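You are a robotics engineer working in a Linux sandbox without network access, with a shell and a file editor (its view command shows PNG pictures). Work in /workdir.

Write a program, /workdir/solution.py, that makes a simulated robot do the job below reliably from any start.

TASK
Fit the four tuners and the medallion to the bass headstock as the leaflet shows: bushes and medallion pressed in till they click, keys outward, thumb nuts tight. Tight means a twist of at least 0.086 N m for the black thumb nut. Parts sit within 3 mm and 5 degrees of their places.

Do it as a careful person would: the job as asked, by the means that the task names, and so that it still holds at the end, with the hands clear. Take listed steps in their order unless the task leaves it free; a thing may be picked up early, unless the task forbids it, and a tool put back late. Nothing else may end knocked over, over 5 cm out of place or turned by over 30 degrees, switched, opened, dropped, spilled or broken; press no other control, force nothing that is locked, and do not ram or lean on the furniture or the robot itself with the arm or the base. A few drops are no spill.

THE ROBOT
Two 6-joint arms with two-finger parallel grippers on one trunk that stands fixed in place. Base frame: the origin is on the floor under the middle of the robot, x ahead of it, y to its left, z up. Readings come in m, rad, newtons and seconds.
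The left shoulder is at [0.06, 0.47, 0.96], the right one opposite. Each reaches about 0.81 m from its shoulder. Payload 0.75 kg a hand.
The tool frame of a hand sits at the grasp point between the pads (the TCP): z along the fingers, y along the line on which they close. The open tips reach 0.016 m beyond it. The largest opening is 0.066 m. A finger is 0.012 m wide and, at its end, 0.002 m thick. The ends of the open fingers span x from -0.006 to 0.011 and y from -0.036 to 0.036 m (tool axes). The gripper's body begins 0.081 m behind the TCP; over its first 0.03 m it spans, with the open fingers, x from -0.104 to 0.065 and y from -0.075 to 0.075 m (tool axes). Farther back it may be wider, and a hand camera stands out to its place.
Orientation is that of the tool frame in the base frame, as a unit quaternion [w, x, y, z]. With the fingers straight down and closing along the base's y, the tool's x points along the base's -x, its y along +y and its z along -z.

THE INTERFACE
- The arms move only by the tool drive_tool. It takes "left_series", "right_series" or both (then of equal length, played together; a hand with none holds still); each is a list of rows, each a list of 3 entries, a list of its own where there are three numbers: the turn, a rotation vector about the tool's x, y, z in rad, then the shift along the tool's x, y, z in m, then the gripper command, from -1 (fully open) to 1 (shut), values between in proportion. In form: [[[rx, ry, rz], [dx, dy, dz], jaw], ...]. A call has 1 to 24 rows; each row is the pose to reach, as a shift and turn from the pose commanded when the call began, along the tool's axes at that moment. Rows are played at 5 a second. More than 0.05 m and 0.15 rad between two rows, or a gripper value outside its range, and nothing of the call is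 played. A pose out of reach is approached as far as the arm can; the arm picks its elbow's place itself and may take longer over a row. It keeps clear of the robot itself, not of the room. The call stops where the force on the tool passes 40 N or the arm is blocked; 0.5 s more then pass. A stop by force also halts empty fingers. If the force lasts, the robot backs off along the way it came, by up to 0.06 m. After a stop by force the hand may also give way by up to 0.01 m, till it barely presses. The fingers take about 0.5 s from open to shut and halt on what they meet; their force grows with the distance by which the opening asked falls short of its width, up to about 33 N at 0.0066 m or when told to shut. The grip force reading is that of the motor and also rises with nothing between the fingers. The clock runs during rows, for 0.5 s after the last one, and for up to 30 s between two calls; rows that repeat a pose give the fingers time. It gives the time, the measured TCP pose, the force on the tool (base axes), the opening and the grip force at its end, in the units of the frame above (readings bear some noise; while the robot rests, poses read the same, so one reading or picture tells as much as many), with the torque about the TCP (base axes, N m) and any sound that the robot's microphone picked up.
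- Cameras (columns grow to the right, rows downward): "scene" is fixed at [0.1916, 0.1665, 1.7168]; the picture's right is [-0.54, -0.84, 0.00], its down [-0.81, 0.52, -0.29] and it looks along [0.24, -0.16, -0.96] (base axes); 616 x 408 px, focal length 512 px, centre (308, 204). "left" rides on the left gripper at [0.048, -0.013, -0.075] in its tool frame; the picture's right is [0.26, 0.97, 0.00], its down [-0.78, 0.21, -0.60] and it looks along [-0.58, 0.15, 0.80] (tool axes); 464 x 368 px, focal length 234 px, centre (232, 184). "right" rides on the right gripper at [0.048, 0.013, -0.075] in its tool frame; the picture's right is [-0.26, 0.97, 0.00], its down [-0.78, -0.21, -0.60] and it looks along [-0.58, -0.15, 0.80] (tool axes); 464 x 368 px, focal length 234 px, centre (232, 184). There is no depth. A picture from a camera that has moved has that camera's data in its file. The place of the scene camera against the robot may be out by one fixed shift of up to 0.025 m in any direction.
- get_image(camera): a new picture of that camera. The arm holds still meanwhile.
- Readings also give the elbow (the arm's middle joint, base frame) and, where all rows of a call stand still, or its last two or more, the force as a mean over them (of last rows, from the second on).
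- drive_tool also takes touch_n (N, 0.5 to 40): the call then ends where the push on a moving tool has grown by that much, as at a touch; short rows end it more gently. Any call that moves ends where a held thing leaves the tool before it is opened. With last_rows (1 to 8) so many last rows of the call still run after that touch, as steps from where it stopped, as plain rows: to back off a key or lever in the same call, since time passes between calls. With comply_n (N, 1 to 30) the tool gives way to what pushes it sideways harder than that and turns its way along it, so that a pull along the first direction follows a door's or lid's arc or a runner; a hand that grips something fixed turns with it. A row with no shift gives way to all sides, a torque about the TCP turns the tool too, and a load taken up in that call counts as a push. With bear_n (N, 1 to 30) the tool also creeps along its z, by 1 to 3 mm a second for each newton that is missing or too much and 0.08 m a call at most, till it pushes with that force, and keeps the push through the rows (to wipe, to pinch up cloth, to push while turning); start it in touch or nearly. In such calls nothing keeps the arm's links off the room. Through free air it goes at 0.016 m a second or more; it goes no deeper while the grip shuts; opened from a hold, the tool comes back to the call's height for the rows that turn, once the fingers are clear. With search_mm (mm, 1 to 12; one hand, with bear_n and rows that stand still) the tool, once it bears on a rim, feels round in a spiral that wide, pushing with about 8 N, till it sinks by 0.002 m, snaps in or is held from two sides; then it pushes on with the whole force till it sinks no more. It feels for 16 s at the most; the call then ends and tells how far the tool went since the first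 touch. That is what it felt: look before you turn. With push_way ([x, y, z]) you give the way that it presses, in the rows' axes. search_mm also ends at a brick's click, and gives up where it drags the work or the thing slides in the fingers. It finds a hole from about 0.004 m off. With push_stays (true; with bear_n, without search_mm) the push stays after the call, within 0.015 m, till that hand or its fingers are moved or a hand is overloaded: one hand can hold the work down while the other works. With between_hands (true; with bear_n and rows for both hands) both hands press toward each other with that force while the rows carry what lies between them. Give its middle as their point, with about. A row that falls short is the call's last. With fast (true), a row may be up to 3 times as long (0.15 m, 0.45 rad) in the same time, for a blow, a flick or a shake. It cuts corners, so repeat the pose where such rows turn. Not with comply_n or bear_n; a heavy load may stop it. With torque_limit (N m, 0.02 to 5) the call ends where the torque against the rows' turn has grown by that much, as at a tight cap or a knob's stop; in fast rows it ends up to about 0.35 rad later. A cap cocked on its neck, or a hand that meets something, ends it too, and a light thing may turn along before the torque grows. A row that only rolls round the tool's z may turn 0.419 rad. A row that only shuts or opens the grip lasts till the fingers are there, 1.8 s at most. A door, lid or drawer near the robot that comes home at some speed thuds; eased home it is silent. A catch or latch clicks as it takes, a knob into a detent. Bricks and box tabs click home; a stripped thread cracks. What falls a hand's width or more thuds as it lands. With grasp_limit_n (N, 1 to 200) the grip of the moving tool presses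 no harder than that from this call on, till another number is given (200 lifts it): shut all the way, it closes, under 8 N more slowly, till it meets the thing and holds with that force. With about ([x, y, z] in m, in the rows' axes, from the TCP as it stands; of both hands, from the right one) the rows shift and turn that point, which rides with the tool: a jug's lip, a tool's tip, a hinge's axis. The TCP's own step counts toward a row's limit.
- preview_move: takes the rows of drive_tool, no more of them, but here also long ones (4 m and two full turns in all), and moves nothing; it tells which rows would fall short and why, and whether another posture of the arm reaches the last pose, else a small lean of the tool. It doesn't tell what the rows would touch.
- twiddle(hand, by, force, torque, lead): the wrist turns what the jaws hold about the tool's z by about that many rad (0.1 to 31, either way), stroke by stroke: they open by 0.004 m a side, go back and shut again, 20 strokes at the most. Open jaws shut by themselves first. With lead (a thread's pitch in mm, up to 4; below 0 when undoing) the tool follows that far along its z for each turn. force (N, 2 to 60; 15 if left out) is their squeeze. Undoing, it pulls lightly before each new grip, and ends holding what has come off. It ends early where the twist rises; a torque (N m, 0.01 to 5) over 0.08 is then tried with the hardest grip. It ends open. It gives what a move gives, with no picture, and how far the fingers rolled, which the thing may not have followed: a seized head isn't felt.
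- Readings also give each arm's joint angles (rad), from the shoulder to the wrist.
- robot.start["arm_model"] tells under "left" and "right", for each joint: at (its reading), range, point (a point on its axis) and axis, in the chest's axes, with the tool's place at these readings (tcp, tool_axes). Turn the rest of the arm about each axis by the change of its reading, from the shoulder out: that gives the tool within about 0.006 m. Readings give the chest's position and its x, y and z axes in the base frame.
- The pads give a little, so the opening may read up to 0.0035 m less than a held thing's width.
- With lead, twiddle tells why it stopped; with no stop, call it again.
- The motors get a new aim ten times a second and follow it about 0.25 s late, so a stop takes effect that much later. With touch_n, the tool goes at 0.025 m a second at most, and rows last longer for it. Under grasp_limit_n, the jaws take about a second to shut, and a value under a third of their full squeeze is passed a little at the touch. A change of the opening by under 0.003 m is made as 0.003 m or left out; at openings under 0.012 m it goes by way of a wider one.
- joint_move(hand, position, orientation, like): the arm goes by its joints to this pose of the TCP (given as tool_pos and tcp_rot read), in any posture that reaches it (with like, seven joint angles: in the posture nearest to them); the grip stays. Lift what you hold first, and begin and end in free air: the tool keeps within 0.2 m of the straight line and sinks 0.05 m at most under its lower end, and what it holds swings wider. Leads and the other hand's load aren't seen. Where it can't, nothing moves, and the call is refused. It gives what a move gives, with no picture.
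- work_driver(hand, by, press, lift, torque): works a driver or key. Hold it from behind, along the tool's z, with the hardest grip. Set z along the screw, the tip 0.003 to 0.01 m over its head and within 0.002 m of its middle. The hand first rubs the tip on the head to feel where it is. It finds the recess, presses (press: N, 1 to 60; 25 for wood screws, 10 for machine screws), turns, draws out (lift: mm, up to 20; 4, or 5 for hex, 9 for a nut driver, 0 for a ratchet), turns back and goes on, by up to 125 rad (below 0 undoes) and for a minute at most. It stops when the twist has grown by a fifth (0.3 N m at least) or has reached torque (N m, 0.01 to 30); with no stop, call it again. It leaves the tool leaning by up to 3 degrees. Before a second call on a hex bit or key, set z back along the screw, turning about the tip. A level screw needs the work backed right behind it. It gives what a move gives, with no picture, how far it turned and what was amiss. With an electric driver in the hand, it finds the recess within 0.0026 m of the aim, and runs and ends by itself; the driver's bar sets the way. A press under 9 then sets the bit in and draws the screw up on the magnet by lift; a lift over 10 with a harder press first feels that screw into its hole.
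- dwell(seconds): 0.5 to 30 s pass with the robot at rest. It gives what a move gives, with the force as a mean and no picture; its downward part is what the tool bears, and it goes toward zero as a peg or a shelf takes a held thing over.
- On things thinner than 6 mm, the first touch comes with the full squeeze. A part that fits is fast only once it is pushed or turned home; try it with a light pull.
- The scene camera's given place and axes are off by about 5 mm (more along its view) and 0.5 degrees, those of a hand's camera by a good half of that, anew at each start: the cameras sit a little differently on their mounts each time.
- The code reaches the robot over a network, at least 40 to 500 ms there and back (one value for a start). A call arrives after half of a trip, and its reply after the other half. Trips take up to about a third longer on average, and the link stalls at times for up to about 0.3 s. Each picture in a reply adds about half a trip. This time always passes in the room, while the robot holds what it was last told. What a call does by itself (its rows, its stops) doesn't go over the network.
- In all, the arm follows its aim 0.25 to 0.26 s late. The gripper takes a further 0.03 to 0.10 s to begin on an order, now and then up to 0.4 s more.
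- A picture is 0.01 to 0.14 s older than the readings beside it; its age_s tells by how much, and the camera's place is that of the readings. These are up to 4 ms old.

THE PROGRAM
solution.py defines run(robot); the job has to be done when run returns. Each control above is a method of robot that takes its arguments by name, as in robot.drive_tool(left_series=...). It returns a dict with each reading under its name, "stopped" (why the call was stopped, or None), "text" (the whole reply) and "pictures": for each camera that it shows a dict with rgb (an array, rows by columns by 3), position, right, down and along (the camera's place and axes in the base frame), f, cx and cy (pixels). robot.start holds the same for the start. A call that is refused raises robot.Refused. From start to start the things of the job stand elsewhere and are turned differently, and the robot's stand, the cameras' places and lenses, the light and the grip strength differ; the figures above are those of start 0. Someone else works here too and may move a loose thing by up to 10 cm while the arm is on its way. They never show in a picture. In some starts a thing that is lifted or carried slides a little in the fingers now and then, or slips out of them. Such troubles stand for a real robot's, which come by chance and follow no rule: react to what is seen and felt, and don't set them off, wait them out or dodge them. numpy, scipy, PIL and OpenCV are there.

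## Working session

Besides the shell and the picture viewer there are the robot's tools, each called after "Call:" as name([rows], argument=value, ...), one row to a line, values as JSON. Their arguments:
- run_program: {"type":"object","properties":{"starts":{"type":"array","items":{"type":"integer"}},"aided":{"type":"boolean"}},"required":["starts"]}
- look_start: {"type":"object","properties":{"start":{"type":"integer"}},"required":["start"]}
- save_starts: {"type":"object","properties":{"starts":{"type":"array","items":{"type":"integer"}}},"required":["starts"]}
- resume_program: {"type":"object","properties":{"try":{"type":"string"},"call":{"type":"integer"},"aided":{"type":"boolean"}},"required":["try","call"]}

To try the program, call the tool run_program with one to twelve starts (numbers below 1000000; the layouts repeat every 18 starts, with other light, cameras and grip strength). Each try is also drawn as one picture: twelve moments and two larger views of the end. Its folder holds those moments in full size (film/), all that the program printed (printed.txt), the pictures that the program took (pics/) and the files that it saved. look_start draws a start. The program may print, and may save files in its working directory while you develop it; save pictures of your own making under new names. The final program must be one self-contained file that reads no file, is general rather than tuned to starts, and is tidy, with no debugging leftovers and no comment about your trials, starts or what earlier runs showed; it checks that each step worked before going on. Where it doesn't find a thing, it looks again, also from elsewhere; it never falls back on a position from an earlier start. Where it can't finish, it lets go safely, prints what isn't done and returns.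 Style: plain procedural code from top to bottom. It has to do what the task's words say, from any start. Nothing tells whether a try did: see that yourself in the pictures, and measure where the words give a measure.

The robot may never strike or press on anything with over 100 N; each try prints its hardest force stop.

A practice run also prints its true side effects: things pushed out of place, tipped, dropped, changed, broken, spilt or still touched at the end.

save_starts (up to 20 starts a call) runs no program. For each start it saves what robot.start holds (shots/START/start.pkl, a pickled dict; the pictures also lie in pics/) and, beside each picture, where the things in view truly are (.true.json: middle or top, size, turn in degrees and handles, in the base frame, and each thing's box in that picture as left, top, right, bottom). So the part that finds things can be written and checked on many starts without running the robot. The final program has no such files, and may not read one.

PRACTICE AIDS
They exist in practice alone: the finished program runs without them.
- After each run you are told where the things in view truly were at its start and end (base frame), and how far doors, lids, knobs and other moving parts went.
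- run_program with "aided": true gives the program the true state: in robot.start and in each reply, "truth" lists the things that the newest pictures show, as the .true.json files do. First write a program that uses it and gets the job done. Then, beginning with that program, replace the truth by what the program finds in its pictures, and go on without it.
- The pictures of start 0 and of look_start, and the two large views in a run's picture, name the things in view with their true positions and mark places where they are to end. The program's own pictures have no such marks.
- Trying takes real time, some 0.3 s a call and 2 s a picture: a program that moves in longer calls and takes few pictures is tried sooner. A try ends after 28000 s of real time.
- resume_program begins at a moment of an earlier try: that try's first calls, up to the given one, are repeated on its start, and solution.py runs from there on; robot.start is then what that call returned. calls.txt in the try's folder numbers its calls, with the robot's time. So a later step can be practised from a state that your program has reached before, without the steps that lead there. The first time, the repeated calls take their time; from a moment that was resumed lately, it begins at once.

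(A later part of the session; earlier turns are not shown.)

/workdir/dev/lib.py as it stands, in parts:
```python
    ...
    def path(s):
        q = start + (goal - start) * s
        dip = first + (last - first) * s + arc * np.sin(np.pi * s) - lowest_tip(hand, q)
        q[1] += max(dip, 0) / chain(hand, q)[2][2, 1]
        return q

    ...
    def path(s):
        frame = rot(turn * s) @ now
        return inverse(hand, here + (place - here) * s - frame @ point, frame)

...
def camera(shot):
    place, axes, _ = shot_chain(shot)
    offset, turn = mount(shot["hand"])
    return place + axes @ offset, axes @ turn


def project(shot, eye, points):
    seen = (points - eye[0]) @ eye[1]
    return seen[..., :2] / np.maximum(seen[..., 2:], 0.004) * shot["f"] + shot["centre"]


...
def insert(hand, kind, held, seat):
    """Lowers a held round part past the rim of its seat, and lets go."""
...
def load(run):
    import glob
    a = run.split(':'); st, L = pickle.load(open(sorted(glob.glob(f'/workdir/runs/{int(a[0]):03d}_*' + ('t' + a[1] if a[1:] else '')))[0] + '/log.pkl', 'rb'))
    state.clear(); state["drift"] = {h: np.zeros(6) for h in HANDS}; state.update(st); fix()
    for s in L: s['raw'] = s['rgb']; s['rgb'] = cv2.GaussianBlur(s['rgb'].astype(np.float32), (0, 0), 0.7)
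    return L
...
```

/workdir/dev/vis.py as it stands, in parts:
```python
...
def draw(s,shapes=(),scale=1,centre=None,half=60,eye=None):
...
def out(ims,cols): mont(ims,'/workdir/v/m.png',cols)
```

```bash
cd /workdir && cat src/f_skill.py src/g_bush.py src/h_plate.py
```

```text
# ---------------------------------------------------------------- finding the parts
# A round part's pose is that of the middle of its top. Heights are in mm over the headstock's face.

TOPS = {"bush": -20, "nut": -7.5, "post": 8, "medallion": -22.5, "plate": -42.2}
LENGTHS = {"bush": 13.7, "nut": 19, "post": 49, "medallion": 10.5}
SHAPES = {"bush": np.r_[ring(7.0, DARK), ring(8.3, BRIGHT)],
          "nut": np.r_[ring(2.65, DARK, count=20), ring(8.2, ANY)],
          "post": np.r_[ring(5.05, ANY, count=20), ring(10.9, BRIGHT, count=37)],
          "medallion": np.r_[ring(7.8, DARK), ring(9.4, BRIGHT)],
          "plate": PLATE}
STUDS = HOLES + np.sign(HOLES[:, :1]) * [0, STUD_OFFSET]
SEATS = {"bush": [(*hole, 2.9) for hole in HOLES[[2, 0, 3, 1]]],
         "plate": [(*hole, 1.8) for hole in HOLES],
         "nut": [(*stud, 22) for stud in STUDS[[0, 2, 1, 3]]],
         "post": [(*hole, 11.5) for hole in HOLES[[2, 0, 3, 1]]],
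         "medallion": [(*MEDALLION_HOLE, 3.8)]}
PLATE_HAND = "left"
ALL_TURNS = np.arange(-180, 180, 3) * DEG
BENCH_VIEWS = [(x, y) for y in range(-280, 300, 105) for x in (-170, -70, 30, 120) if x < 0 or y > x + 100]
FIXED = np.r_[MM, MM, 0.1 * MM, 0.01 * DEG, 0.01 * DEG, 0.2 * DEG]
AFLOAT = np.r_[3 * MM, 3 * MM, 2 * MM, 0.05 * DEG, 0.05 * DEG, 5 * DEG]
HELD = np.r_[2 * MM, 2 * MM, 1 * MM, 2 * DEG, 2 * DEG, 3 * DEG]


def level(height):
    """The z of a height over the headstock's face."""
    return state["head"][2, 3] + height * MM


def seat_pose(seat, head):
    """The pose that a part should have at a seat; a plate has its key outward."""
    return head @ pose_at(np.array(seat) * MM, rot_z(np.pi * (seat[0] < 0)))


def has_colours(kind, shot, pose):
    """Whether the rings round a pose are coloured like the top of such a part."""
    points = np.array([posed(ring(radius, ANY), pose)[:, 0] for radius in (1.2, 5.5, 7.6, 10.5, 13)])
    colours = np.median(sample(shot["rgb"], project(shot, camera(shot), points)), 1) + 1
    core, face, rim, edge, ground = np.log(colours @ BRIGHT)
    blue = np.log(colours[:, 2] / colours[:, 0])
    enamelled = blue[1] > 0.2 and blue[1] > blue[0] + 0.2 and core > face
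    return {"bush": rim > max(face, edge) + 0.05 and not enamelled,
            "nut": face > core + 0.35 and abs(blue[1]) < 0.35,
            "post": min(core, rim) > ground + 0.05,
            "medallion": enamelled,
            "plate": True}[kind]


def is_loose(kind, shots, pose):
    """Whether some shots show a part at a pose that is not one of its seats."""
    place = spot_on(np.linalg.inv(state["head"]) @ pose)[:2] / MM
    return (norm(np.array(SEATS[kind])[:, :2] - place).min() > 14
            and match(shots, posed(SHAPES[kind], pose)) > (0.5 if kind == "nut" else 0.6)
            and any(has_colours(kind, shot, pose) for shot in shots))


def find_all(kind, shot, centre, radius):
    """The loose parts of a kind that a shot shows round a place, each with how well it fits."""
    finds = []
    for pose in sweep([shot], SHAPES[kind], centre, radius, ALL_TURNS if kind == "plate" else (0.0,), 8):
        pose = refine([shot], SHAPES[kind], pose)
        on_head = (abs(spot_on(np.linalg.inv(state["head"]) @ pose)[:2]) < [45 * MM, 95 * MM]).all()
        if is_loose(kind, [shot], pose) and not on_head:
            finds.append((match([shot], posed(SHAPES[kind], pose)), pose))
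    return finds


def sight(shots, kind, pose, radius, lifts=(0,)):
    """The pose of a part near a given one, lifted by one of so many mm, that matches some shots best, and how well."""
    shape = SHAPES[kind]
    turns = turn_of(pose) + ALL_TURNS[abs(ALL_TURNS) <= radius * 40 * (kind == "plate")]
    finds = [refine(shots, shape, sweep(shots, shape, spot_on(pose) + UP * lift * MM, radius, turns)[0],
                    AFLOAT if len(shots) > 1 else RESTING) for lift in lifts]
    scores = [match(shots, posed(shape, find)) for find in finds]
    dbg('sight%d' % len(shots), P6(finds[np.argmax(scores)], pose), round(max(scores), 2))
    return finds[np.argmax(scores)], max(scores)


def survey(wanted, start):
    """Looks the bench over, from a place outward, till it has seen the wanted number of each kind of part."""
    finds = {kind: [] for kind in wanted}
    for shift, distance in ((0, 0.22), (50, 0.2)):
        targets = [spot_on(state["head"], x + shift / 2, y + shift, -30) for x, y in BENCH_VIEWS]
        for target in sorted(targets, key=lambda target: (target[1] * start[1] < 0, norm(target - start))):
            shot = look_at(HANDS[int(target[1] < 0)], target, distance)
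            middle = (camera(shot)[0] + target) / 2
            for kind in wanted:
                finds[kind] += find_all(kind, shot, np.r_[middle[:2], level(TOPS[kind])], 0.7 * distance)
                parts = state["loose"][kind] = []
                for _, pose in sorted(finds[kind], key=lambda find: -find[0]):
                    if all(norm(spot_on(pose) - spot_on(other)) > 0.015 for other in parts):
                        parts.append(pose)
            if all(len(state["loose"][kind]) >= count for kind, count in wanted.items()):
                dbg('SURVEY', {k: [P6(p, state["head"])[:2].round().astype(int).tolist() for p in state["loose"][k]] for k in wanted})
                return


def lean_for(hand, place):
    return np.arccos(-reaching(hand, place, 18 * DEG, TIP)[2, 2])


def next_part(kind, seat):
    """Picks a loose part for a seat and takes a close look at it; gives the hand for it and its pose."""
    count = len(SEATS[kind]) - SEATS[kind].index(seat)
    start = spot_on(state["head"])
    for _ in range(5):
        if len(state["loose"][kind]) < count:
            survey({kind: count}, start)
        if not state["loose"][kind]:
            break
        state["loose"][kind].sort(key=lambda pose: norm(spot_on(pose) - SHOULDER["left"]))
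        pose = state["loose"][kind].pop(0)
        start = spot_on(pose)
        hand = min([PLATE_HAND] if kind == "plate" else HANDS,
                   key=lambda hand: max(lean_for(hand, start), lean_for(hand, spot_on(state["head"], *seat))))
        shots = look_across(hand, spot_on(pose, 20), 0.17) if kind == "plate" else look_across(hand, start, 0.15)
        pose = sight(shots, kind, pose, 0.012, (0,) if kind == "plate" else (0, -5, -10))[0]
        if is_loose(kind, shots, pose):
            return hand, moved(pose, np.r_[UP * np.clip(level(TOPS[kind]) - pose[2, 3], -3 * MM, 3 * MM) / 2, 0, 0, 0])
        dbg('GONE', kind, start)
    raise RuntimeError(f"no loose {kind} is to be seen")


# ---------------------------------------------------------------- handling

CRUISE = 34
GRIP_DEPTHS = {"bush": 4.9, "nut": 7, "post": 7, "medallion": 4}
PUSHES = {"bush": 6, "nut": 2.5, "post": 3, "medallion": 2.5}
RIMS = {"bush": 0, "nut": STUD_HEIGHT, "post": 2.9, "medallion": 0}
DEPTHS = {"bush": 4.3, "nut": 4.2, "post": 15, "medallion": 3.8}


def tool_pose(hand):
    return pose_at(*tool(hand))


def rise(hand, point=HEEL, pace=0.02):
    """Takes a point of the tool straight up, over all that stands about."""
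    here = where(hand, point)
    if here[2] < level(CRUISE - 4):
        slide(hand, point, np.r_[here[:2], level(CRUISE)], pace=pace)


def travel(hand, point, place, axes, **options):
    """Takes a point of the tool to a place, up and over all that stands about."""
    change = inverse(hand, place - axes @ point, axes) - true_joints(hand)
    if norm((place - where(hand, point))[:2]) > 0.02 or abs(change).max() > 0.7:
        rise(hand, point)
        swing(hand, np.r_[place[:2], max(place[2], level(CRUISE))] - axes @ point, axes, **options)
    slide(hand, point, place, axes, 0.016, **options)


def feel_down(hand, point, place, depth, patience, force=1.5, turn=lambda: 0.0):
    """Pecks round a place with a point of the tool till it sinks below it by depth; gives how far it sank."""
    lowest, misses = -np.inf, 0
    miss = place - where(hand, point)
    while miss[2] < depth and misses < patience:
        if miss[2] > lowest + 0.7 * MM:
            lowest, misses = miss[2], max(misses - 1, 0) * (miss[2] > -MM)
            step, push = -2.5 * MM * UP, 0
        else:
            misses += 1
            radius = 0.35 * MM * np.sqrt(max(misses - 3, 0)) * (miss[2] < 3.6 * MM)
            step, push = rot_z(2.4 * misses)[:, 0] * radius - 0.7 * MM * UP, min(0.7 + misses, force)
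        nudge(hand, point, miss * [1, 1, 0] + step, turn(), push=push)
        miss = place - where(hand, point)
        show('peck', hand, point, place)
    return miss[2]


def shut(hand):
    state["taken at"] = where(hand, TIP), tool(hand)[1]
    set_gap(hand, 0, grasp_limit_n=200)


def is_holding(hand):
    return state["gap"][hand] == 0 and reading(hand, "finger_gap") > 2 * MM


def check_hold(hand, shot, kind, held):
    """Measures how a thing sits in the fingers."""
    if not is_holding(hand):
        raise RuntimeError(f"the {kind} is not in the fingers")
    pose = refine([shot], SHAPES[kind], tool_pose(hand) @ held, HELD if kind == "plate" else RESTING, (8, 5, 3, 2, 1.5))
    dbg('hold', P6(pose, tool_pose(hand) @ held), round(match([shot], posed(SHAPES[kind], pose)), 2), 'tilt', round(tilt_of(pose) / DEG, 1), 'gap', shot['gap'], truth(kind, spot_on(pose)))
    return np.linalg.inv(tool_pose(hand)) @ pose


def grasp_round(hand, kind, pose, seat):
    """Takes a round part by its sides and draws it straight up; gives its pose in the tool frame."""
    lean = max(lean_for(hand, spot_on(pose)), lean_for(hand, spot_on(state["head"], *seat) + UP * 5 * MM))
    axes = flipped(hand, spot_on(pose), lean)
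    dbg('FETCH', kind, hand, 'lean', round(lean / DEG))
    travel(hand, TIP, spot_on(pose, z=12), axes, gap=0.034)
    pose, score = sight([take(hand)], kind, pose, 0.007)
    if score < 0.45:
        raise RuntimeError(f"the {kind} has been moved")
    goal = spot_on(pose, z=-GRIP_DEPTHS[kind])
    slide(hand, TIP, goal, axes, 0.008)
    settle(hand, TIP, goal, 0.6 * MM, 0.7 * MM)
    show('at', hand, TIP, goal)
    shut(hand)
    held = check_hold(hand, take(hand), kind, np.linalg.inv(tool_pose(hand)) @ pose)
    rise(hand, spot_on(held, z=-LENGTHS[kind]), 0.008)
    show('held', hand, TIP, goal)
    return held


def hover(hand, kind, held, place):
    """Brings a held round part upright, with its foot just over a place."""
    travel(hand, spot_on(held, z=-LENGTHS[kind]), place + UP * 4 * MM, flipped(hand, place, np.arccos(-held[2, 2])))


def take_anew(hand, kind, held, seat):
    """Stands a part that may have swung between the pads on the headstock's face and takes it again."""
    middle = spot_on(state["head"])
    hover(hand, kind, held, middle)
    feel_down(hand, spot_on(held, z=-LENGTHS[kind]), middle, 0, 2)
    set_gap(hand, 0.028)
    rise(hand)
    return grasp_round(hand, kind, pose_at(middle + UP * LENGTHS[kind] * MM), seat)


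def head_in(shot, seat):
    """The headstock's pose as a shot shows it, by its holes and parts other than those at a seat."""
    marks = [shape for place, shape in state["marks"].items() if place != seat[:2]]
    dbg('head', P6(refine([shot], np.concatenate(marks), state["head"], FIXED), state["head"]))
    return refine([shot], np.concatenate(marks), state["head"], FIXED)


def insert(hand, kind, held, seat):
    """Lowers a held round part past the rim of its seat, and lets go."""
    place, depth = spot_on(state["head"], *seat[:2], RIMS[kind]), DEPTHS[kind] * MM
    for attempt, share in enumerate((0.85, 0.8, 0.8, 0.75, 0.7, 0.6, 0.5)):
        try:
            if kind == "post":
                hover(hand, kind, held, place)
                held = check_swing(hand, check_hold(hand, take(hand), kind, held))
            elif kind == "bush" and attempt:
                held = take_anew(hand, kind, held, seat)
            hover(hand, kind, held, place)
            shot = take(hand)
            held, place = check_hold(hand, shot, kind, held), spot_on(head_in(shot, seat), *seat[:2], RIMS[kind])
            sunk = feel_down(hand, spot_on(held, z=-LENGTHS[kind]), place, depth, 10 + 3 * attempt, PUSHES[kind])
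            askew = norm((where(hand, spot_on(check_hold(hand, take(hand), kind, held))) - place)[:2])
            dbg('askew %.1f' % (askew / MM))
            if sunk > share * depth and (kind != "bush" or askew < 1.3 * MM / share):
                set_gap(hand, shot["gap"] + 8 * MM)
                return rise(hand)
        except RuntimeError:
            dbg('MISHAP in insert')
            if not is_holding(hand):
                raise
    raise RuntimeError(f"the {kind} does not go in")


def put_round(kind, seat):
    hand, pose = next_part(kind, seat)
    insert(hand, kind, grasp_round(hand, kind, pose, seat), seat)




# ---------------------------------------------------------------- the bushes and the medallion

def press(hand, top, gap, forces, offset=0.0):
    """Presses the fingertips on a top, harder and harder, till it clicks; gives how far they skidded sideways."""
    axes, clicks = flipped(hand, top, lean_for(hand, top)), state["clicks"]
    top = top + axes[:, 1] * offset
    travel(hand, HEEL, top + UP * 6 * MM, axes, gap=gap)
    settle(hand, HEEL, top + UP * 1.5 * MM, 0.35 * MM, 0.7 * MM, 12)
    show('over', hand, HEEL, top)
    q, skid = true_joints(hand), 0.0
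    for force in forces:
        stopped = play(hand, [steer(hand, q, np.eye(6)[1], -UP * force)] * 4)
        skid = (where(hand, HEEL) - top) @ axes[:, 1]
        show('press %d' % force, hand, HEEL, top)
        if stopped or state["clicks"] > clicks or abs(skid) > 2.2 * MM:
            break
    play(hand, [steer(hand, inverse(hand, top + UP * 7 * MM - axes @ HEEL, axes))] * 2)
    reset_aim(hand)
    rise(hand)
    return skid


def press_home(kind, seat, attempt):
    """Presses a part toward its click: a bush on both sides of its rim, anything else in its middle."""
    hand = state["at work"]
    top = spot_on(head_in(look_at(hand, spot_on(state["head"], *seat), 0.135), seat), *seat) + UP * MM
    gap = (13, 13, 12.5, 13.5)[attempt % 4] * MM if kind == "bush" else 0
    skid = press(hand, top, gap, (1, 6, 12, 18, 22, 25, 28)[:4 + attempt], state["press offset"][hand])
    if abs(skid) > 1.5 * MM:
        state["press offset"][hand] -= 0.4 * MM * np.sign(skid)
    peek(hand, kind, top)


# ---------------------------------------------------------------- the plates

EYE = (0, STUD_OFFSET, -1.8)
STUD_TOP = (0, STUD_OFFSET, STUD_HEIGHT - 1.8)


def plate_grip(along, heading, lean, side=0.0):
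    """The tool's pose on a plate, with the fingertips either side of the worm or its shaft."""
    tip_over = rot([side, 0, 0])
    axes = tip_over @ attitude(heading, lean, np.pi)
    return pose_at((WORM + tip_over @ [along - 2 * np.cos(heading), 0, -4.5]) * MM - axes @ HEEL, axes)


def strain(hand, pose):
    """How near a pose of the tool comes to the arm's limits: over 0 it is too near."""
    q = inverse(hand, spot_on(pose), pose[:3, :3])
    stretch = norm(wrist_of(hand, spot_on(pose), pose[:3, :3]))
    return max((stretch - 0.58) * 6, abs(q[5]) - 2.8, abs(q[3]) - 2.2, 0.3 - q[4], q[4] - 1.95)


def grasp_plate(hand, pose, grip):
    """Takes hold of a plate and raises it a little; gives its pose in the tool frame."""
    goal = pose @ grip
    travel(hand, HEEL, spot_on(goal, *HEEL / MM) + UP * 0.022, goal[:3, :3], gap=0.02)
    pose, score = sight([take(hand)], "plate", pose, 0.008)
    if score < 0.4:
        raise RuntimeError("the plate has been moved")
    goal = pose @ grip
    slide(hand, HEEL, spot_on(goal, *HEEL / MM) + UP * MM, goal[:3, :3], 0.008)
    settle(hand, HEEL, spot_on(goal, *HEEL / MM), 1 * MM, 0.6 * MM)
    show('at', hand, HEEL, spot_on(goal, *HEEL / MM))
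    shut(hand)
    held = np.linalg.inv(tool_pose(hand)) @ pose
    slide(hand, HEEL, where(hand, HEEL) + UP * 0.007)
    return check_hold(hand, take(hand), "plate", held)


def restage(hand, pose, final_grip):
    """Lays a plate down where one has lain, turned so that it can be taken with final_grip."""
    grips = [(lean * 3 + abs(side) * 6, plate_grip(26, heading, lean, side)) for heading in (0, np.pi)
             for lean in np.arange(0, 41, 10) * DEG for side in np.arange(-16, 17, 8) * DEG]
    plans = []
    for spot in state["free spots"]:
        room = min([norm(spot - spot_on(other, 20)) - 0.09 for other in state["loose"]["plate"]]
                   + [norm((spot - spot_on(state["head"]))[:2]) - 0.15, 0])
        for turn in np.arange(0, 360, 10) * DEG:
            stage = pose_at(spot - rot_z(turn) @ [0.02, 0, 0], rot_z(turn))
            for awkwardness, grip in grips * bool(strain(hand, stage @ final_grip) < 0.3):
                worst = max(strain(hand, pose @ grip), strain(hand, stage @ grip), strain(hand, stage @ final_grip))
                rolls = [inverse(hand, spot_on(goal), goal[:3, :3])[5] for goal in (pose @ grip, stage @ grip)]
                plans.append((max(worst, -0.1) * 20 + abs(rolls[0] - rolls[1]) * 0.3 + awkwardness - room * 200, grip, stage))
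    _, grip, stage = min(plans, key=lambda plan: plan[0])
    dbg('restage', round(_, 2), P6(stage, state["head"]))
    held = grasp_plate(hand, pose, grip)
    if norm(spot_on(np.linalg.inv(state["head"]) @ pose)[:2]) < 0.13:
        slide(hand, HEEL, where(hand, HEEL) + pose[:3, 0] * 0.025)
    goal = stage @ np.linalg.inv(held)
    travel(hand, spot_on(held), spot_on(stage) + UP * 3 * MM, goal[:3, :3])
    feel_down(hand, spot_on(held), spot_on(stage), -1 * MM, 2)
    set_gap(hand, 0.02)
    slide(hand, HEEL, where(hand, HEEL) + UP * 0.025)
    return stage


def final_plate_grip(hand, seat):
    sense = np.sign(seat[0])
    grips = [plate_grip(0, np.pi * (sense < 0), lean * DEG, -sense * max(lean - 30, 0) * DEG) for lean in range(18, 42)]
    return next((grip for grip in grips if strain(hand, seat_pose(seat, state["head"]) @ grip) < -0.02), grips[-1])


def lay_plate(hand, seat, held):
    """Threads a held plate onto its stud, lowers it round its bush and lets go."""
    goal = seat_pose(seat, state["head"])
    for attempt in range(6):
        travel(hand, spot_on(held, *EYE), spot_on(goal, *STUD_TOP) + UP * (3 if attempt else 6) * MM,
               (goal @ np.linalg.inv(held))[:3, :3])
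        shot = take(hand)
        held, goal = check_hold(hand, shot, "plate", held), seat_pose(seat, head_in(shot, seat))
        if attempt and feel_down(hand, spot_on(held, *EYE), spot_on(goal, *STUD_TOP), 3.5 * MM, 20) > 2.5 * MM:
            break
    else:
        raise RuntimeError("the plate does not go onto its stud")
    held = check_hold(hand, take(hand), "plate", held)
    feel_down(hand, spot_on(held, z=-1.8), spot_on(goal, z=2), 3 * MM, 7,
              turn=lambda: wrap(turn_of(goal) - turn_of(tool_pose(hand) @ held)))
    peek(hand, 'plate', spot_on(goal, 23))
    set_gap(hand, 0.015)
    rise(hand)


def put_plate(kind, seat):
    hand, pose = next_part(kind, seat)
    grip = final_plate_grip(hand, seat)
    state["free spots"].append(spot_on(pose, 20))
    dbg('FETCH plate', P6(pose, state["head"]), round(strain(hand, pose @ grip), 2))
    if strain(hand, pose @ grip) > 0 or norm((spot_on(pose) - spot_on(state["head"]))[:2]) < 0.115:
        pose = restage(hand, pose, grip)
    lay_plate(hand, seat, grasp_plate(hand, pose, grip))
```

```bash
cd /workdir && cat src/i_nut.py src/j_post.py src/m_job.py src/z_dev.py; cat dev/ed.py; ls dev runs
```

```text
# ---------------------------------------------------------------- the thumb nuts

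ROLL_LIMIT = 2.75
ROLL_STIFFNESS = 8.0
THREAD = 37.0
TWIST = 0.21


def stroke(hand, angle):
    """Rolls the hand about the line from the wrist to the pads; tells whether the twist stopped it."""
    centre, axes = where(hand, PAD), tool(hand)[1]
    line_of_roll = (PAD + UP * HAND_LENGTH) / norm(PAD + UP * HAND_LENGTH)
    frames = [axes @ rot(line_of_roll * part) for part in np.linspace(0, angle, int(angle / 0.135) + 2)]
    aims = [steer(hand, inverse(hand, centre - frame @ PAD, frame), 0, -2 * UP) for frame in frames]
    return "torque" in str(play(hand, aims, torque_limit=0.025 + 0.12 * np.arccos(-axes[2, 2])))


def regrip(hand, place, roll, squeeze, heading=0.0):
    """Opens the fingers, rolls the hand and shuts them again on the nut, as upright as the reach allows."""
    set_gap(hand, 0.034)
    play(hand, [np.r_[aim(hand)[:5], roll]])
    lean = np.arccos(-reaching(hand, place, 8 * DEG, PAD, 0.585)[2, 2])
    slide(hand, PAD, place, attitude(bearing(hand, place) + heading, lean, roll))
    settle(hand, PAD, place, 0.7 * MM, 1 * MM)
    if set_gap(hand, 0, grasp_limit_n=squeeze) < 12 * MM:
        raise RuntimeError("the nut is not on its stud")
    show('regrip lean %.0f' % (lean / DEG), hand, PAD, place)


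def is_tight(hand, place):
    """Twists a nut about its own axis in small steps; tells whether it stands firm against that."""
    regrip(hand, place, 0.0, 200, 0.3)
    centre, axes = where(hand, PAD), tool(hand)[1]
    twist, firm = 0.0, 0
    for _ in range(30):
        turned = rotvec(axes @ tool(hand)[1].T)[2]
        frame = rot_z(-turned - TWIST / ROLL_STIFFNESS * (1.2 if twist > 0.85 * TWIST else 1.5)) @ axes
        q = inverse(hand, centre - frame @ PAD, frame)
        if turned > 0.6 or play(hand, [steer(hand, q, (q - true_joints(hand)) * np.eye(6)[0])] * 2):
            return False
        twist = (q[5] - true_joints(hand)[5]) * ROLL_STIFFNESS
        dbg('twist %.2f %.2f %.3f' % (twist, -reading(hand, 'ft_torque')[2], turned))
        firm += twist > 0.75 * TWIST
        if firm == 5:
            return True
    return False


def screw_down(seat):
    """Turns a nut down to its seat, stroke by stroke; tells whether it has got tight.

    The first strokes start with both pads level, so that the nut meets its thread straight.
    """
    top = spot_on(state["head"], *seat)
    hand = min(HANDS, key=lambda hand: norm(top - SHOULDER[hand]))
    top = spot_on(head_in(look_at(hand, top, 0.135), seat), *seat)
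    travel(hand, PAD, top + UP * 3 * MM, flipped(hand, top, lean_for(hand, top)), gap=0.034)
    turned = 0.0
    for count in range(22):
        half = np.clip((THREAD - turned) / 2, 0.6, ROLL_LIMIT)
        first, last = (-0.25, 0.3) if count < 2 else (-0.25, half) if count == 2 else (-half, half)
        place = top - UP * (0.7 + 4.8 * min(turned / THREAD, 1)) * MM
        regrip(hand, place, first, 14)
        stopped = stroke(hand, last - first)
        turned += true_joints(hand)[5] - first
        show('turned %.1f' % turned, hand, PAD, place)
        peek(hand, 'nut', place)
        if (turned > THREAD - 0.3 or stopped and turned > THREAD / 2) and is_tight(hand, place):
            set_gap(hand, 0.034)
            peek(hand, 'nut', place)
            rise(hand)
            return True
    return False




# ---------------------------------------------------------------- the string posts

def post_profile(ray, outward):
    """The outline of an upright post, seen along a ray, as far as the fingers leave it free."""
    ahead = ray * [1, 1, 0] / norm(ray[:2])
    across = np.cross(ahead, UP) * np.sign(np.cross(ahead, UP) @ outward)
    edges = [(1, 10.8, z) for z in range(9)] + [(side, 6.6, z) for side in (1, -1) for z in np.r_[18:33, 43:49:0.5]]
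    sides = [[(side * radius * across - z * UP) * MM, side * across, UP, ANY] for side, radius, z in edges]
    foot, gear = ring(6.3, ANY, z=-49), ring(10.8, ANY)
    return np.r_[sides, foot[foot[:, 1] @ ahead < 0], gear[(gear[:, 1] @ ahead > 0) & (gear[:, 1] @ across > 0)]]


def check_swing(hand, held):
    """Measures, with the other hand's camera, how far a post has swung between the pads; gives its pose in them."""
    other, top = other_than(hand), where(hand, spot_on(held))
    outward = rot_z(np.arctan2(*tool(hand)[1][1::-1, 2]))[:, 0]
    guesses = np.mgrid[-4:4.1:0.4, -3:3.1:1.5, -25:25:0.4].reshape(3, -1).T
    shifts = guesses[:, :2] @ [outward, UP] * MM
    turns = Rotation.from_rotvec(guesses[:, 2:] * np.cross(outward, UP) * DEG).as_matrix()
    scores = 0
    try:
        look_from_side(other, top - UP * 0.02)
        for height in (26, 17, 8):
            slide(hand, spot_on(held), top + UP * height * MM)
            shot, here = {**take(other), "slack": state["side slack"][other]}, where(hand, spot_on(held))
            shape = post_profile(here - camera(shot)[0], outward)
            pixels, onward = (project(shot, camera(shot), here + shifts[:, None] + points @ turns.transpose(0, 2, 1))
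                              for points in (shape[:, 0], shape[:, 0] + shape[:, 2] * 1e-4))
            scores -= np.mean(edges_at(shot, pixels) * np.exp(-2j * np.angle((onward - pixels) @ [1, 1j])), 1).real
            LOG[-1]['post'] = (here, outward)
    finally:
        park(other)
    dbg('swing', guesses[scores.argmax()], round(scores.max() / 3, 2), truth('post', here))
    return pose_at(spot_on(held), tool(hand)[1].T @ turns[scores.argmax()])


# ---------------------------------------------------------------- the job

LEAST_SCORES = {"bush": 0.72, "plate": 0.58, "nut": 0.48, "post": 0.4, "medallion": 0.5}
MOST_PROUD = {"bush": 3, "plate": 1.8, "nut": 8.5, "post": 4.5, "medallion": 3}


def find_placed(kind, seat):
    """Looks at a seat; gives the pose of the part there against the pose that it should have, or None."""
    target = spot_on(seat_pose(seat, state["head"]), 15 * (kind == "plate"))
    shots = look_across(state["at work"], target + UP * max(level(8) - target[2], 0), 0.135)
    goal = seat_pose(seat, head_in(shots[1], seat))
    pose, score = sight(shots, kind, goal, (15 if kind == "plate" else 3) * MM, range(0, 25 if kind == "post" else 10, 3))
    if kind == "post":
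        score = 1 - sight(shots, "bush", pose_at(spot_on(goal, z=RIMS[kind] - seat[2])), 1.5 * MM)[1]
    dbg('placed', round(score, 2), truth(kind, spot_on(goal, 23 * (kind == 'plate'))))
    return np.linalg.inv(goal) @ pose if score > LEAST_SCORES[kind] else None


def square_up(hand, seat):
    """Shuts the fingers gently on what stands askew at a seat; tells whether anything is there."""
    place, point = spot_on(state["head"], *seat[:2], max(seat[2] - 3, 3.3)), (TIP + HEEL) / 2
    look_at(hand, place, 0.15)
    travel(hand, point, place + UP * 2 * MM, flipped(hand, place, lean_for(hand, place)), gap=0.028)
    settle(hand, point, place, 0.6 * MM, 0.6 * MM)
    is_there = set_gap(hand, 0, grasp_limit_n=8) > 10 * MM
    dbg('NOTE square', is_there)
    set_gap(hand, 0.028, grasp_limit_n=200)
    rise(hand)
    return is_there


def is_seated(kind, seat):
    """Whether a part is at a seat; one that lies askew or has stuck there is set right first."""
    for _ in range(3):
        offset = find_placed(kind, seat)
        if offset is None and kind in ("plate", "post"):
            return False
        if offset is not None and (norm(offset[:2, 3]) < 1.7 * MM and offset[2, 3] < MOST_PROUD[kind] * MM
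                                   and (kind != "plate" or abs(turn_of(offset)) < 4 * DEG)):
            break
        dbg('NOTE askew')
        hand = state["at work"]
        if kind == "plate":
            call_in(PLATE_HAND)
            pose = seat_pose(seat, state["head"]) @ offset
            lay_plate(PLATE_HAND, seat, grasp_plate(PLATE_HAND, pose, final_plate_grip(PLATE_HAND, seat)))
        elif kind == "post":
            press(hand, spot_on(seat_pose(seat, state["head"]) @ offset), 0, (1, 5, 9))
        elif not square_up(other_than(hand), seat):
            return False
    return True


def let_go():
    """Frees the working hand; what it still carries goes back to where it was taken."""
    hand, taken = state["at work"], state.pop("taken at", None)
    if taken and is_holding(hand):
        place, axes = taken
        slide(hand, TIP, np.r_[where(hand, TIP)[:2], level(CRUISE + 50)])
        travel(hand, TIP, np.r_[place[:2], level(CRUISE + 50)], axes)
        slide(hand, TIP, place, axes)
    if state["gap"][hand] == 0:
        set_gap(hand, reading(hand, "finger_gap") + 10 * MM)
    rise(hand)


def fit(kind, seat):
    """Brings a part to a seat and makes it fast; after a mishap it looks how things stand and goes on from there."""
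    clicks = state["clicks"] + (kind in ("bush", "medallion"))
    for attempt in range(12):
        try:
            let_go()
            if not attempt or not is_seated(kind, seat):
                (put_plate if kind == "plate" else put_round)(kind, seat)
                continue
            if kind in ("bush", "post", "medallion") and state["clicks"] < clicks:
                press_home(kind, seat, attempt)
            if screw_down(seat) if kind == "nut" else kind == "plate" or state["clicks"] >= clicks:
                return
        except RuntimeError as mishap:
            print(f"Trouble with a {kind}: {mishap}")
            dbg('MISHAP', mishap)
    raise RuntimeError(f"a {kind} could not be fitted")


def persist(step, *arguments):
    """Does a step, and does it again after a mishap."""
    for tries_left in (2, 1, 0):
        try:
            return step(*arguments)
        except RuntimeError:
            dbg('MISHAP in persist')
            if not tries_left:
                raise


def withdraw():
    """Lets go and takes the working hand clear of the bench."""
    if "head" in state:
        let_go()
    call_in(other_than(state["at work"]))


def begin(robot):
    state.clear()
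    state.update({"robot": robot, "reading": robot.start, "clicks": 0, "at work": HANDS[0], "told": {}, "side slack": {},
                  "gap": dict.fromkeys(HANDS, FULL_GAP), "press offset": dict.fromkeys(HANDS, 0.0),
                  "errors": {hand: np.zeros(12) for hand in HANDS}, "drift": {hand: np.zeros(6) for hand in HANDS},
                  "loose": {kind: [] for kind in SEATS}, "marks": dict(HOLE_RINGS), "free spots": []})


def run(robot):
    begin(robot)
    to_do = [(kind, seat) for kind in SEATS for seat in SEATS[kind]]
    try:
        for hand in HANDS:
            reset_aim(hand)
        for hand in HANDS:
            persist(park, hand)
        persist(find_headstock)
        checkpoint('survey')
        persist(survey, {kind: len(SEATS[kind]) for kind in SEATS}, SHOULDER["right"])
        while to_do:
            kind, seat = to_do[0]
            checkpoint(kind)
            fit(kind, seat)
            if kind != "plate":
                state["marks"][seat[:2]] = posed(SHAPES[kind], seat_pose(seat, np.eye(4)))
            to_do.pop(0)
        print("The four tuners and the medallion are fitted.")
        dbg('DONE')
    except (RuntimeError, robot.Refused) as mishap:
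        print(f"Stopped: {mishap}. Not fitted: {', '.join(kind for kind, _ in to_do)}.")
        dbg('GAVE UP', mishap)
    try:
        persist(withdraw)
    except (RuntimeError, robot.Refused) as mishap:
        print(f"A hand could not be taken clear: {mishap}.")


import pickle, sys
np.set_printoptions(precision=2, suppress=True, linewidth=200)
LOG = []
class Counted:
    def __init__(s, robot): s.robot = robot; s.n = 0; s.truth = None; s.Refused = robot.Refused
    def __getattr__(s, name):
        def call(**k):
            r = getattr(s.robot, name)(**k); s.n += 1
            if name == 'get_image': s.truth = r.get('truth'); s.raw = r['pictures'][k['camera']]['rgb']
            return r
        return call
_begin = begin
def begin(robot): _begin(robot); state["robot"] = Counted(robot)
_run = run
def run(robot):
    try: _run(robot)
    finally: save()
_take = take
TAG = ['']
def take(hand):
    s = _take(hand); r = state['robot']
    LOG.append({**s, 'rgb': np.array(r.raw, np.uint8), 'n': r.n, 'truth': r.truth, 'tag': TAG[0]})
    return s
MOVES = []
_play = play
def play(hand, aims, gap=None, **o):
    q0 = true_joints(hand); a0 = aim(hand); r = _play(hand, aims, gap, **o)
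    MOVES.append(dict(hand=hand, n=state['robot'].n, q0=q0, a0=a0, a=aim(hand), q=true_joints(hand), rows=len(aims), F=reading(hand, 'wrist_force'), T=reading(hand, 'ft_torque'), t=state['reading']['time'], tag=TAG[0]))
    if r: dbg('STOP', r)
    if state['reading'].get('heard'): dbg('HEARD', state['reading']['heard'])
    return r
def keep(): return {k: v for k, v in state.items() if k not in ('robot', 'reading', 'shots')}
def save(): pickle.dump((keep(), LOG), open('log.pkl', 'wb')); pickle.dump(MOVES, open('moves.pkl', 'wb'))
def checkpoint(name):
    TAG[0] = name
    pickle.dump({**keep(), 'reading': {k: v for k, v in state['reading'].items() if k != 'pictures'}}, open(f'ck_{state["robot"].n}.pkl', 'wb')); dbg('CHECKPOINT', name)
def restore(robot, run, n):
    begin(robot); state.update(pickle.load(open(f'/workdir/runs/{run}/ck_{n}.pkl', 'rb'))); state['robot'].n = n; fix()
def fix():
    H = state.get('head')
    if H is not None and H.ndim == 1: state['head'] = pose_at(H[:3], rot_z(H[3]))
def P6(p, ref=np.eye(4)):
    p = np.linalg.inv(ref) @ p; return np.r_[spot_on(p) / MM, rotvec(p[:3, :3]) / DEG].round(1)
def load(run):
    import glob
    a = run.split(':'); st, L = pickle.load(open(sorted(glob.glob(f'/workdir/runs/{int(a[0]):03d}_*' + ('t' + a[1] if a[1:] else '')))[0] + '/log.pkl', 'rb'))
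    state.clear(); state["drift"] = {h: np.zeros(6) for h in HANDS}; state.update(st); fix()
    for s in L: s['raw'] = s['rgb']; s['rgb'] = cv2.GaussianBlur(s['rgb'].astype(np.float32), (0, 0), 0.7)
    return L
def show(t, h, point=None, ref=None):
    p = where(h, TIP if point is None else point); A = rot_z(bearing(h, p)); r = state['reading']
    dbg(t, ((p - ref) @ A * 1e3).round(1), 'F', (reading(h, 'wrist_force') @ A).round().astype(int), 'gap', reading(h, 'finger_gap'))
def extra():
    return ' | '.join(l for l in state['reading']['text'].split('\n') if not l.startswith(('time', 'left_', 'right_', 'chest', 'left joints', 'right joints', 'stops so far')))
def truth(name, near):
    T = [t for t in state['robot'].truth or [] if name in t['name']]
    if not T: return ''
    t = min(T, key=lambda t: norm(t['centre'] - near[:3])); return f"truth {t['centre']} tilt {t['tilt']} yaw {t['yaw']}"
def peek(h, name, near):
    if state['robot'].truth is not None: take(h); dbg('peek', truth(name, near))
def dbg(*a):
    if 'robot' not in state: return print(*a)
    with open('dbg.txt', 'a') as f: print(state['robot'].n, '%.0fs' % state['reading']['time'], *a, file=f)
def observer(h='right'):
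    p = np.array([0.47, -0.06, 0.87]) if h == 'right' else np.array([0.44, 0.17, 0.86])
    R = attitude(bearing(h, p) + SIDE[h] * -0.6, 22 * DEG, 0); swing(h, p + [-0.05, 0.08 * SIDE[h], 0.1], R); swing(h, p, R)
def tilt_of(pose): return np.arccos(np.clip(pose[2, 2], -1, 1))
def sub(f,*pairs):
    f='/workdir/src/'+f;s=open(f).read()
    for a,b in zip(pairs[::2],pairs[1::2]):
        assert a in s,(f,a)
        s=s.replace(a,b)
    open(f,'w').write(s)
def setdef(f,name,text):
    import re
    f='/workdir/src/'+f;s=open(f).read()
    m=re.search(r'^def '+name+r'\(.*?(?=^\S|\Z)',s,re.S|re.M);assert m,name
    body=m.group(0);tail=body[len(body.rstrip()):]
    s=s[:m.start()]+(text.strip('\n')+tail if text else '')+s[m.end():]
    open(f,'w').write(s)
dev:
base.py
cal1.pkl
cal1.py
cal2.pkl
cal2.py
cal3.py
cal3_dir.pkl
cal3_gain.pkl
cal3_none.pkl
cal3_sg.pkl
cal4.py
cal4h.py
cal5.pkl
cal5.py
cal5h.py
cal6.py
cal7.py
d.py
d.sh
dir.txt
e1.py
e2.py
e3.py
e4.py
e5.py
e6.py
e7.py
e8.py
e9.py
ed.py
ev.sh
fg1.py
fg2.py
final.py
fr1.py
fr2.py
fr3.py
fr4.py
fr5.py
full.py
gain.txt
geo.py
kin0.py
lib.py
mont.py
moved.py
mv.py
none.txt
nuts.py
o1.py
o2.py
outline.npy
p1.py
p2.py
p3.py
p4.py
pk.py
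plot.py
pn.py
pr.py
q1.py
q2.pkl
q2.py
q3.py
q4.py
q5.py
q6.py
q7.py
s2.py
s3.py
sg.txt
sysid.py
t.py
t1.py
t10.py
t11.py
t2.py
t3.py
t4.py
t5.py
t6.py
t7.py
t8.py
t9.py
v.py
vis.py
x.py
x_bush.py
x_nut1.py

runs:
002_start13
003_start0
004_start1
004_start2
005_start1
006_start1
007_start0
007_start1
007_start8
008_start0
008_start8
009_start0
010_start0
010_start1
010_start10
010_start2
010_start4
010_start8
011_start0
012_start0
013_start0
014_start0
014_start1
014_start2
015_start0
016_start0
017_start0
018_start0
018_start1
019_start0
019_start2
020_start2
021_start2
022_start2
023_start2
024_start2
025_start2
026_start2
027_start2
028_start2
029_start2
030_start2
031_start2
032_start2
033_start2
034_start2
035_start2
036_start2
037_start0
037_start1
037_start3
037_start4
037_start5
037_start6
037_start7
037_start8
038_start7
039_start1
039_start10
039_start11
039_start12
039_start13
039_start14
039_start15
039_start16
039_start17
039_start2
039_start3
039_start9
040_start2
041_start1
041_start17
042_start17
043_start17
044_start17
045_start17
046_start17
046_start18
046_start20
046_start22
046_start23
046_start24
046_start25
046_start26
```

```bash
cd /workdir && cat dev/vis.py dev/d.py dev/ev.sh dev/moved.py dev/t11.py; ls runs/046_start23 | head -30; dev/ev.sh 046 40 | head -120
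```

```text
from lib import *
from mont import mont
def draw(s,shapes=(),scale=1,centre=None,half=60,eye=None):
    eye=camera(s) if eye is None else eye
    im=s['raw'][...,::-1];o=np.zeros(2)
    if centre is not None:
        c=project(s,eye,np.array(centre)) if len(centre)==3 else np.array(centre);o=(c-half).round();im=cv2.warpAffine(im,np.array([[1,0,-o[0]],[0,1,-o[1]]],float),(2*half,2*half))
    im=cv2.resize(im,None,fx=scale,fy=scale,interpolation=cv2.INTER_CUBIC if scale>1 else cv2.INTER_AREA)
    for k,sh in enumerate(shapes):
        for u in project(s,eye,sh[:,0] if sh.ndim==3 else sh):
            u=(u-o+0.5)*scale-0.5
            if abs(u).max()<5000: cv2.circle(im,(int(round(u[0])),int(round(u[1]))),1 if scale>1.9 else 0,[(0,255,0),(0,0,255),(255,0,255),(255,0,0)][k%4],-1)
    cv2.putText(im,f"{s['n']} {s['tag']}",(3,12),0,0.4,(0,255,0),1)
    return im
def out(ims,cols): mont(ims,'/workdir/v/m.png',cols)
import sys,re,glob
a=sys.argv[1].split(':');lo=int(sys.argv[2]) if sys.argv[2:] else 0;hi=int(sys.argv[3]) if sys.argv[3:] else 1e9
last=None;out=[]
for l in open(f'/workdir/runs/{int(a[0]):03d}_start{a[1]}/dbg.txt'):
    l=re.sub(r'\s+',' ',l).replace('[ ','[').replace(' ]',']').replace('; the commanded pose is now the measured one','').replace('-0. ','0 ').replace('-0.]','0]').replace('. ',' ').replace('.]',']').replace(' 0 0 0 0]',']').replace('truth ','').strip()
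    w=l.split()
    if not lo<=int(w[0])<=hi or w[2]=='regrip': continue
    k=w[2]
    if k=='peck': t=re.search(r'\[.*?\]',l).group(0).strip('[]').split()[2]
    elif k=='twist': t=w[3][1:]+'/'+w[4][1:]
    elif k=='turned': t=w[3]
    elif k=='press': t=w[3]+re.search(r'\[.*?\]',l).group(0)
    elif k=='peek' and last=='turned': k='turned';t='(z%s t%s y%s)'%(w[5][3:-1],w[7],w[9]) if w[3:] else ''
    elif k=='STOP' and 'torque grew' in l: k='turned';t='STOP'
    else: out.append(l);last=None;continue
    if k==last: out[-1]+=' '+t
    else: out.append(f'{w[0]} {w[1]} {k} {t}')
    last=k
print('\n'.join(out))
#!/bin/bash
for d in /workdir/runs/$(printf %03d $1)_start*; do echo "== ${d##*start}: $(grep -E "MISHAP|STOP|GONE|GAVE|HEARD|WRONG|NOTE" $d/dbg.txt | grep -v "torque grew" | grep -v "HEARD snap$" | sed -E 's/; the commanded.*//; s/\(the readings.*//; s/stopped in //; s/ hand\)/)/; s/ [0-9]+s / /; s/the force on the tool passed its limit at //; s/the held thing //' | grep -v "MISHAP row" | tr -s ' ' | head -${2:-8} | tr '\n' '|')"; done
import sys; sys.path.insert(0,'dev')
from lib import *
for r in sys.argv[1:]:
    L=load(r); known={}
    for s in L:
        p,A,_=shot_chain(s); tip=p+A@TIP
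        for t in s['truth'] or []:
            k=t['name']; c=np.array(t['centre']); K=known.setdefault(k,[])
            if s['tag'] in ('','survey') and len(K)<4 and all(norm(c-o)>0.004 for o in K): K.append(c); continue
            if all(norm(c-o)>0.004 for o in K) and (norm(c-tip)>0.045 or s['gap']>0.03) and not (abs(c[0]-0.533)<0.05 and abs(c[1]-0.045)<0.075 and c[2]>0.77):
                print(r,s['n'],s['tag'],k,t['centre'],t.get('tilt'),t['yaw']); K.append(c)
import sys,re,glob,numpy as np
np.set_printoptions(precision=2,suppress=True)
R={}
for d in sorted(sum([glob.glob(f'/workdir/runs/{int(a):03d}_*') for a in sys.argv[1:]],[])):
    L=[l.split() for l in open(d+'/dbg.txt')]
    for a,b in zip(L,L[1:]):
        if a[2]=='CHECKPOINT': k=a[3]
        if a[2]=='sight3' and b[2] in('FETCH','GONE'): R.setdefault((k,b[2]),[]).append(float(a[-1]))
        if a[2]=='sight1': R.setdefault((k,'near'),[]).append(float(a[-1]))
for k in sorted(R): v=np.sort(R[k]); print(k,len(v),v[:8] if k[1]!='GONE' else v[-12:],np.median(v))
calls.txt
ck_126.pkl
ck_173.pkl
ck_222.pkl
ck_309.pkl
ck_348.pkl
ck_406.pkl
ck_525.pkl
ck_53.pkl
ck_79.pkl
dbg.txt
film
film.png
log.pkl
moves.pkl
pics
printed.txt
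solution.py
== 7: 332 STOP row 3 (left): left the tool|354 STOP row 3 (left): left the tool|363 STOP row 3 (left): left the tool|
```

```bash
cd /workdir && dev/ev.sh 46 12; python dev/d.py 46:23 520 600 | head -40; python dev/moved.py 46:17 46:18 46:20 46:22 46:23 46:24 46:25 46:26
```

```text
== 17: 532 GONE nut [0.5 0.2 0.78]|539 GONE nut [0.6 0.22 0.78]|1097 STOP row 19 (left): left the tool|
== 18: 371 STOP row 4 (left): left the tool|1207 STOP row 5 (right): left the tool|
== 20: 559 GONE nut [0.49 0.1 0.78]|566 GONE nut [0.47 0.06 0.78]|573 GONE nut [ 0.37 -0.03 0.78]|
== 22: 493 GONE nut [0.49 0.16 0.77]|1187 HEARD pop|
== 23: 123 STOP row 3 (left): left the tool|413 GONE plate [0.48 0.14 0.74]|588 MISHAP no loose plate is to be seen|659 MISHAP no loose plate is to be seen|730 MISHAP no loose plate is to be seen|801 MISHAP no loose plate is to be seen|872 MISHAP no loose plate is to be seen|943 MISHAP no loose plate is to be seen|1014 MISHAP no loose plate is to be seen|1085 MISHAP no loose plate is to be seen|1156 MISHAP no loose plate is to be seen|1227 MISHAP no loose plate is to be seen|
== 24: 577 GONE nut [0.49 0.12 0.78]|
== 25: 162 NOTE askew|173 NOTE square False|
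== 26: 517 GONE nut [0.47 0.11 0.78]|524 GONE nut [ 0.36 -0.03 0.78]|
525 970s head [0 0]
525 970s sight3 [-0.2 -0.1 -0.1 0 0 0.5] 0.87
525 970s placed 0.87 [0.488, 0.109, 0.79] tilt 0 yaw -90.0
525 970s CHECKPOINT plate
588 1138s MISHAP no loose plate is to be seen
595 1149s head [-0.4 -0.1]
595 1149s sight3 [-0.9 -0.5 -2.1 0 0 -0.1] 0.31
595 1149s placed 0.31 [0.488, 0.109, 0.79] tilt 0 yaw -90.0
46:17 178 bush red jumper [0.461, 0.484, 0.748] 0 -78.0
46:17 235 bush tuner leaflet [0.722, -0.061, 0.873] 0 -89.0
46:17 339 plate black wound coil [0.527, 0.478, 0.746] 0 -94.0
46:17 433 plate cream wound coil [0.587, 0.478, 0.746] 0 -87.0
46:17 1027 nut steel pole piece [0.371, 0.513, 0.755] 0 -90.0
46:18 377 plate tuner plate [0.427, 0.158, 0.746] 0 -77.0
46:20 1000 nut round blue medallion [0.361, -0.02, 0.757] 0 -90.0
46:23 107 bush tuner plate [0.509, 0.14, 0.746] 0 -116.0
46:25 155 bush brass bush [0.434, 0.078, 0.747] 0 -144.0
```

```bash
cd /workdir && cat > dev/u1.py <<'E'
import sys; sys.path.insert(0,'dev')
from vis import *
L=load('46:23')
p=np.array([0.509,0.140,0.745])
ims=[]
for s in L:
    if s['n']<525: continue
    e=camera(s); u=project(s,e,p)
    if 20<u[0]<444 and 20<u[1]<300 and len(ims)<6: ims.append(draw(s,[p[None]],1)); print(s['n'],s['hand'],e[0])
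out(ims,3)
E
python dev/u1.py
```

```text
525 left [0.51 0.14 0.92]
527 left [0.46 0.13 0.97]
529 left [0.55 0.23 0.97]
533 left [0.37 0.13 0.97]
537 left [0.55 0.33 0.97]
541 left [0.63 0.33 0.97]
```

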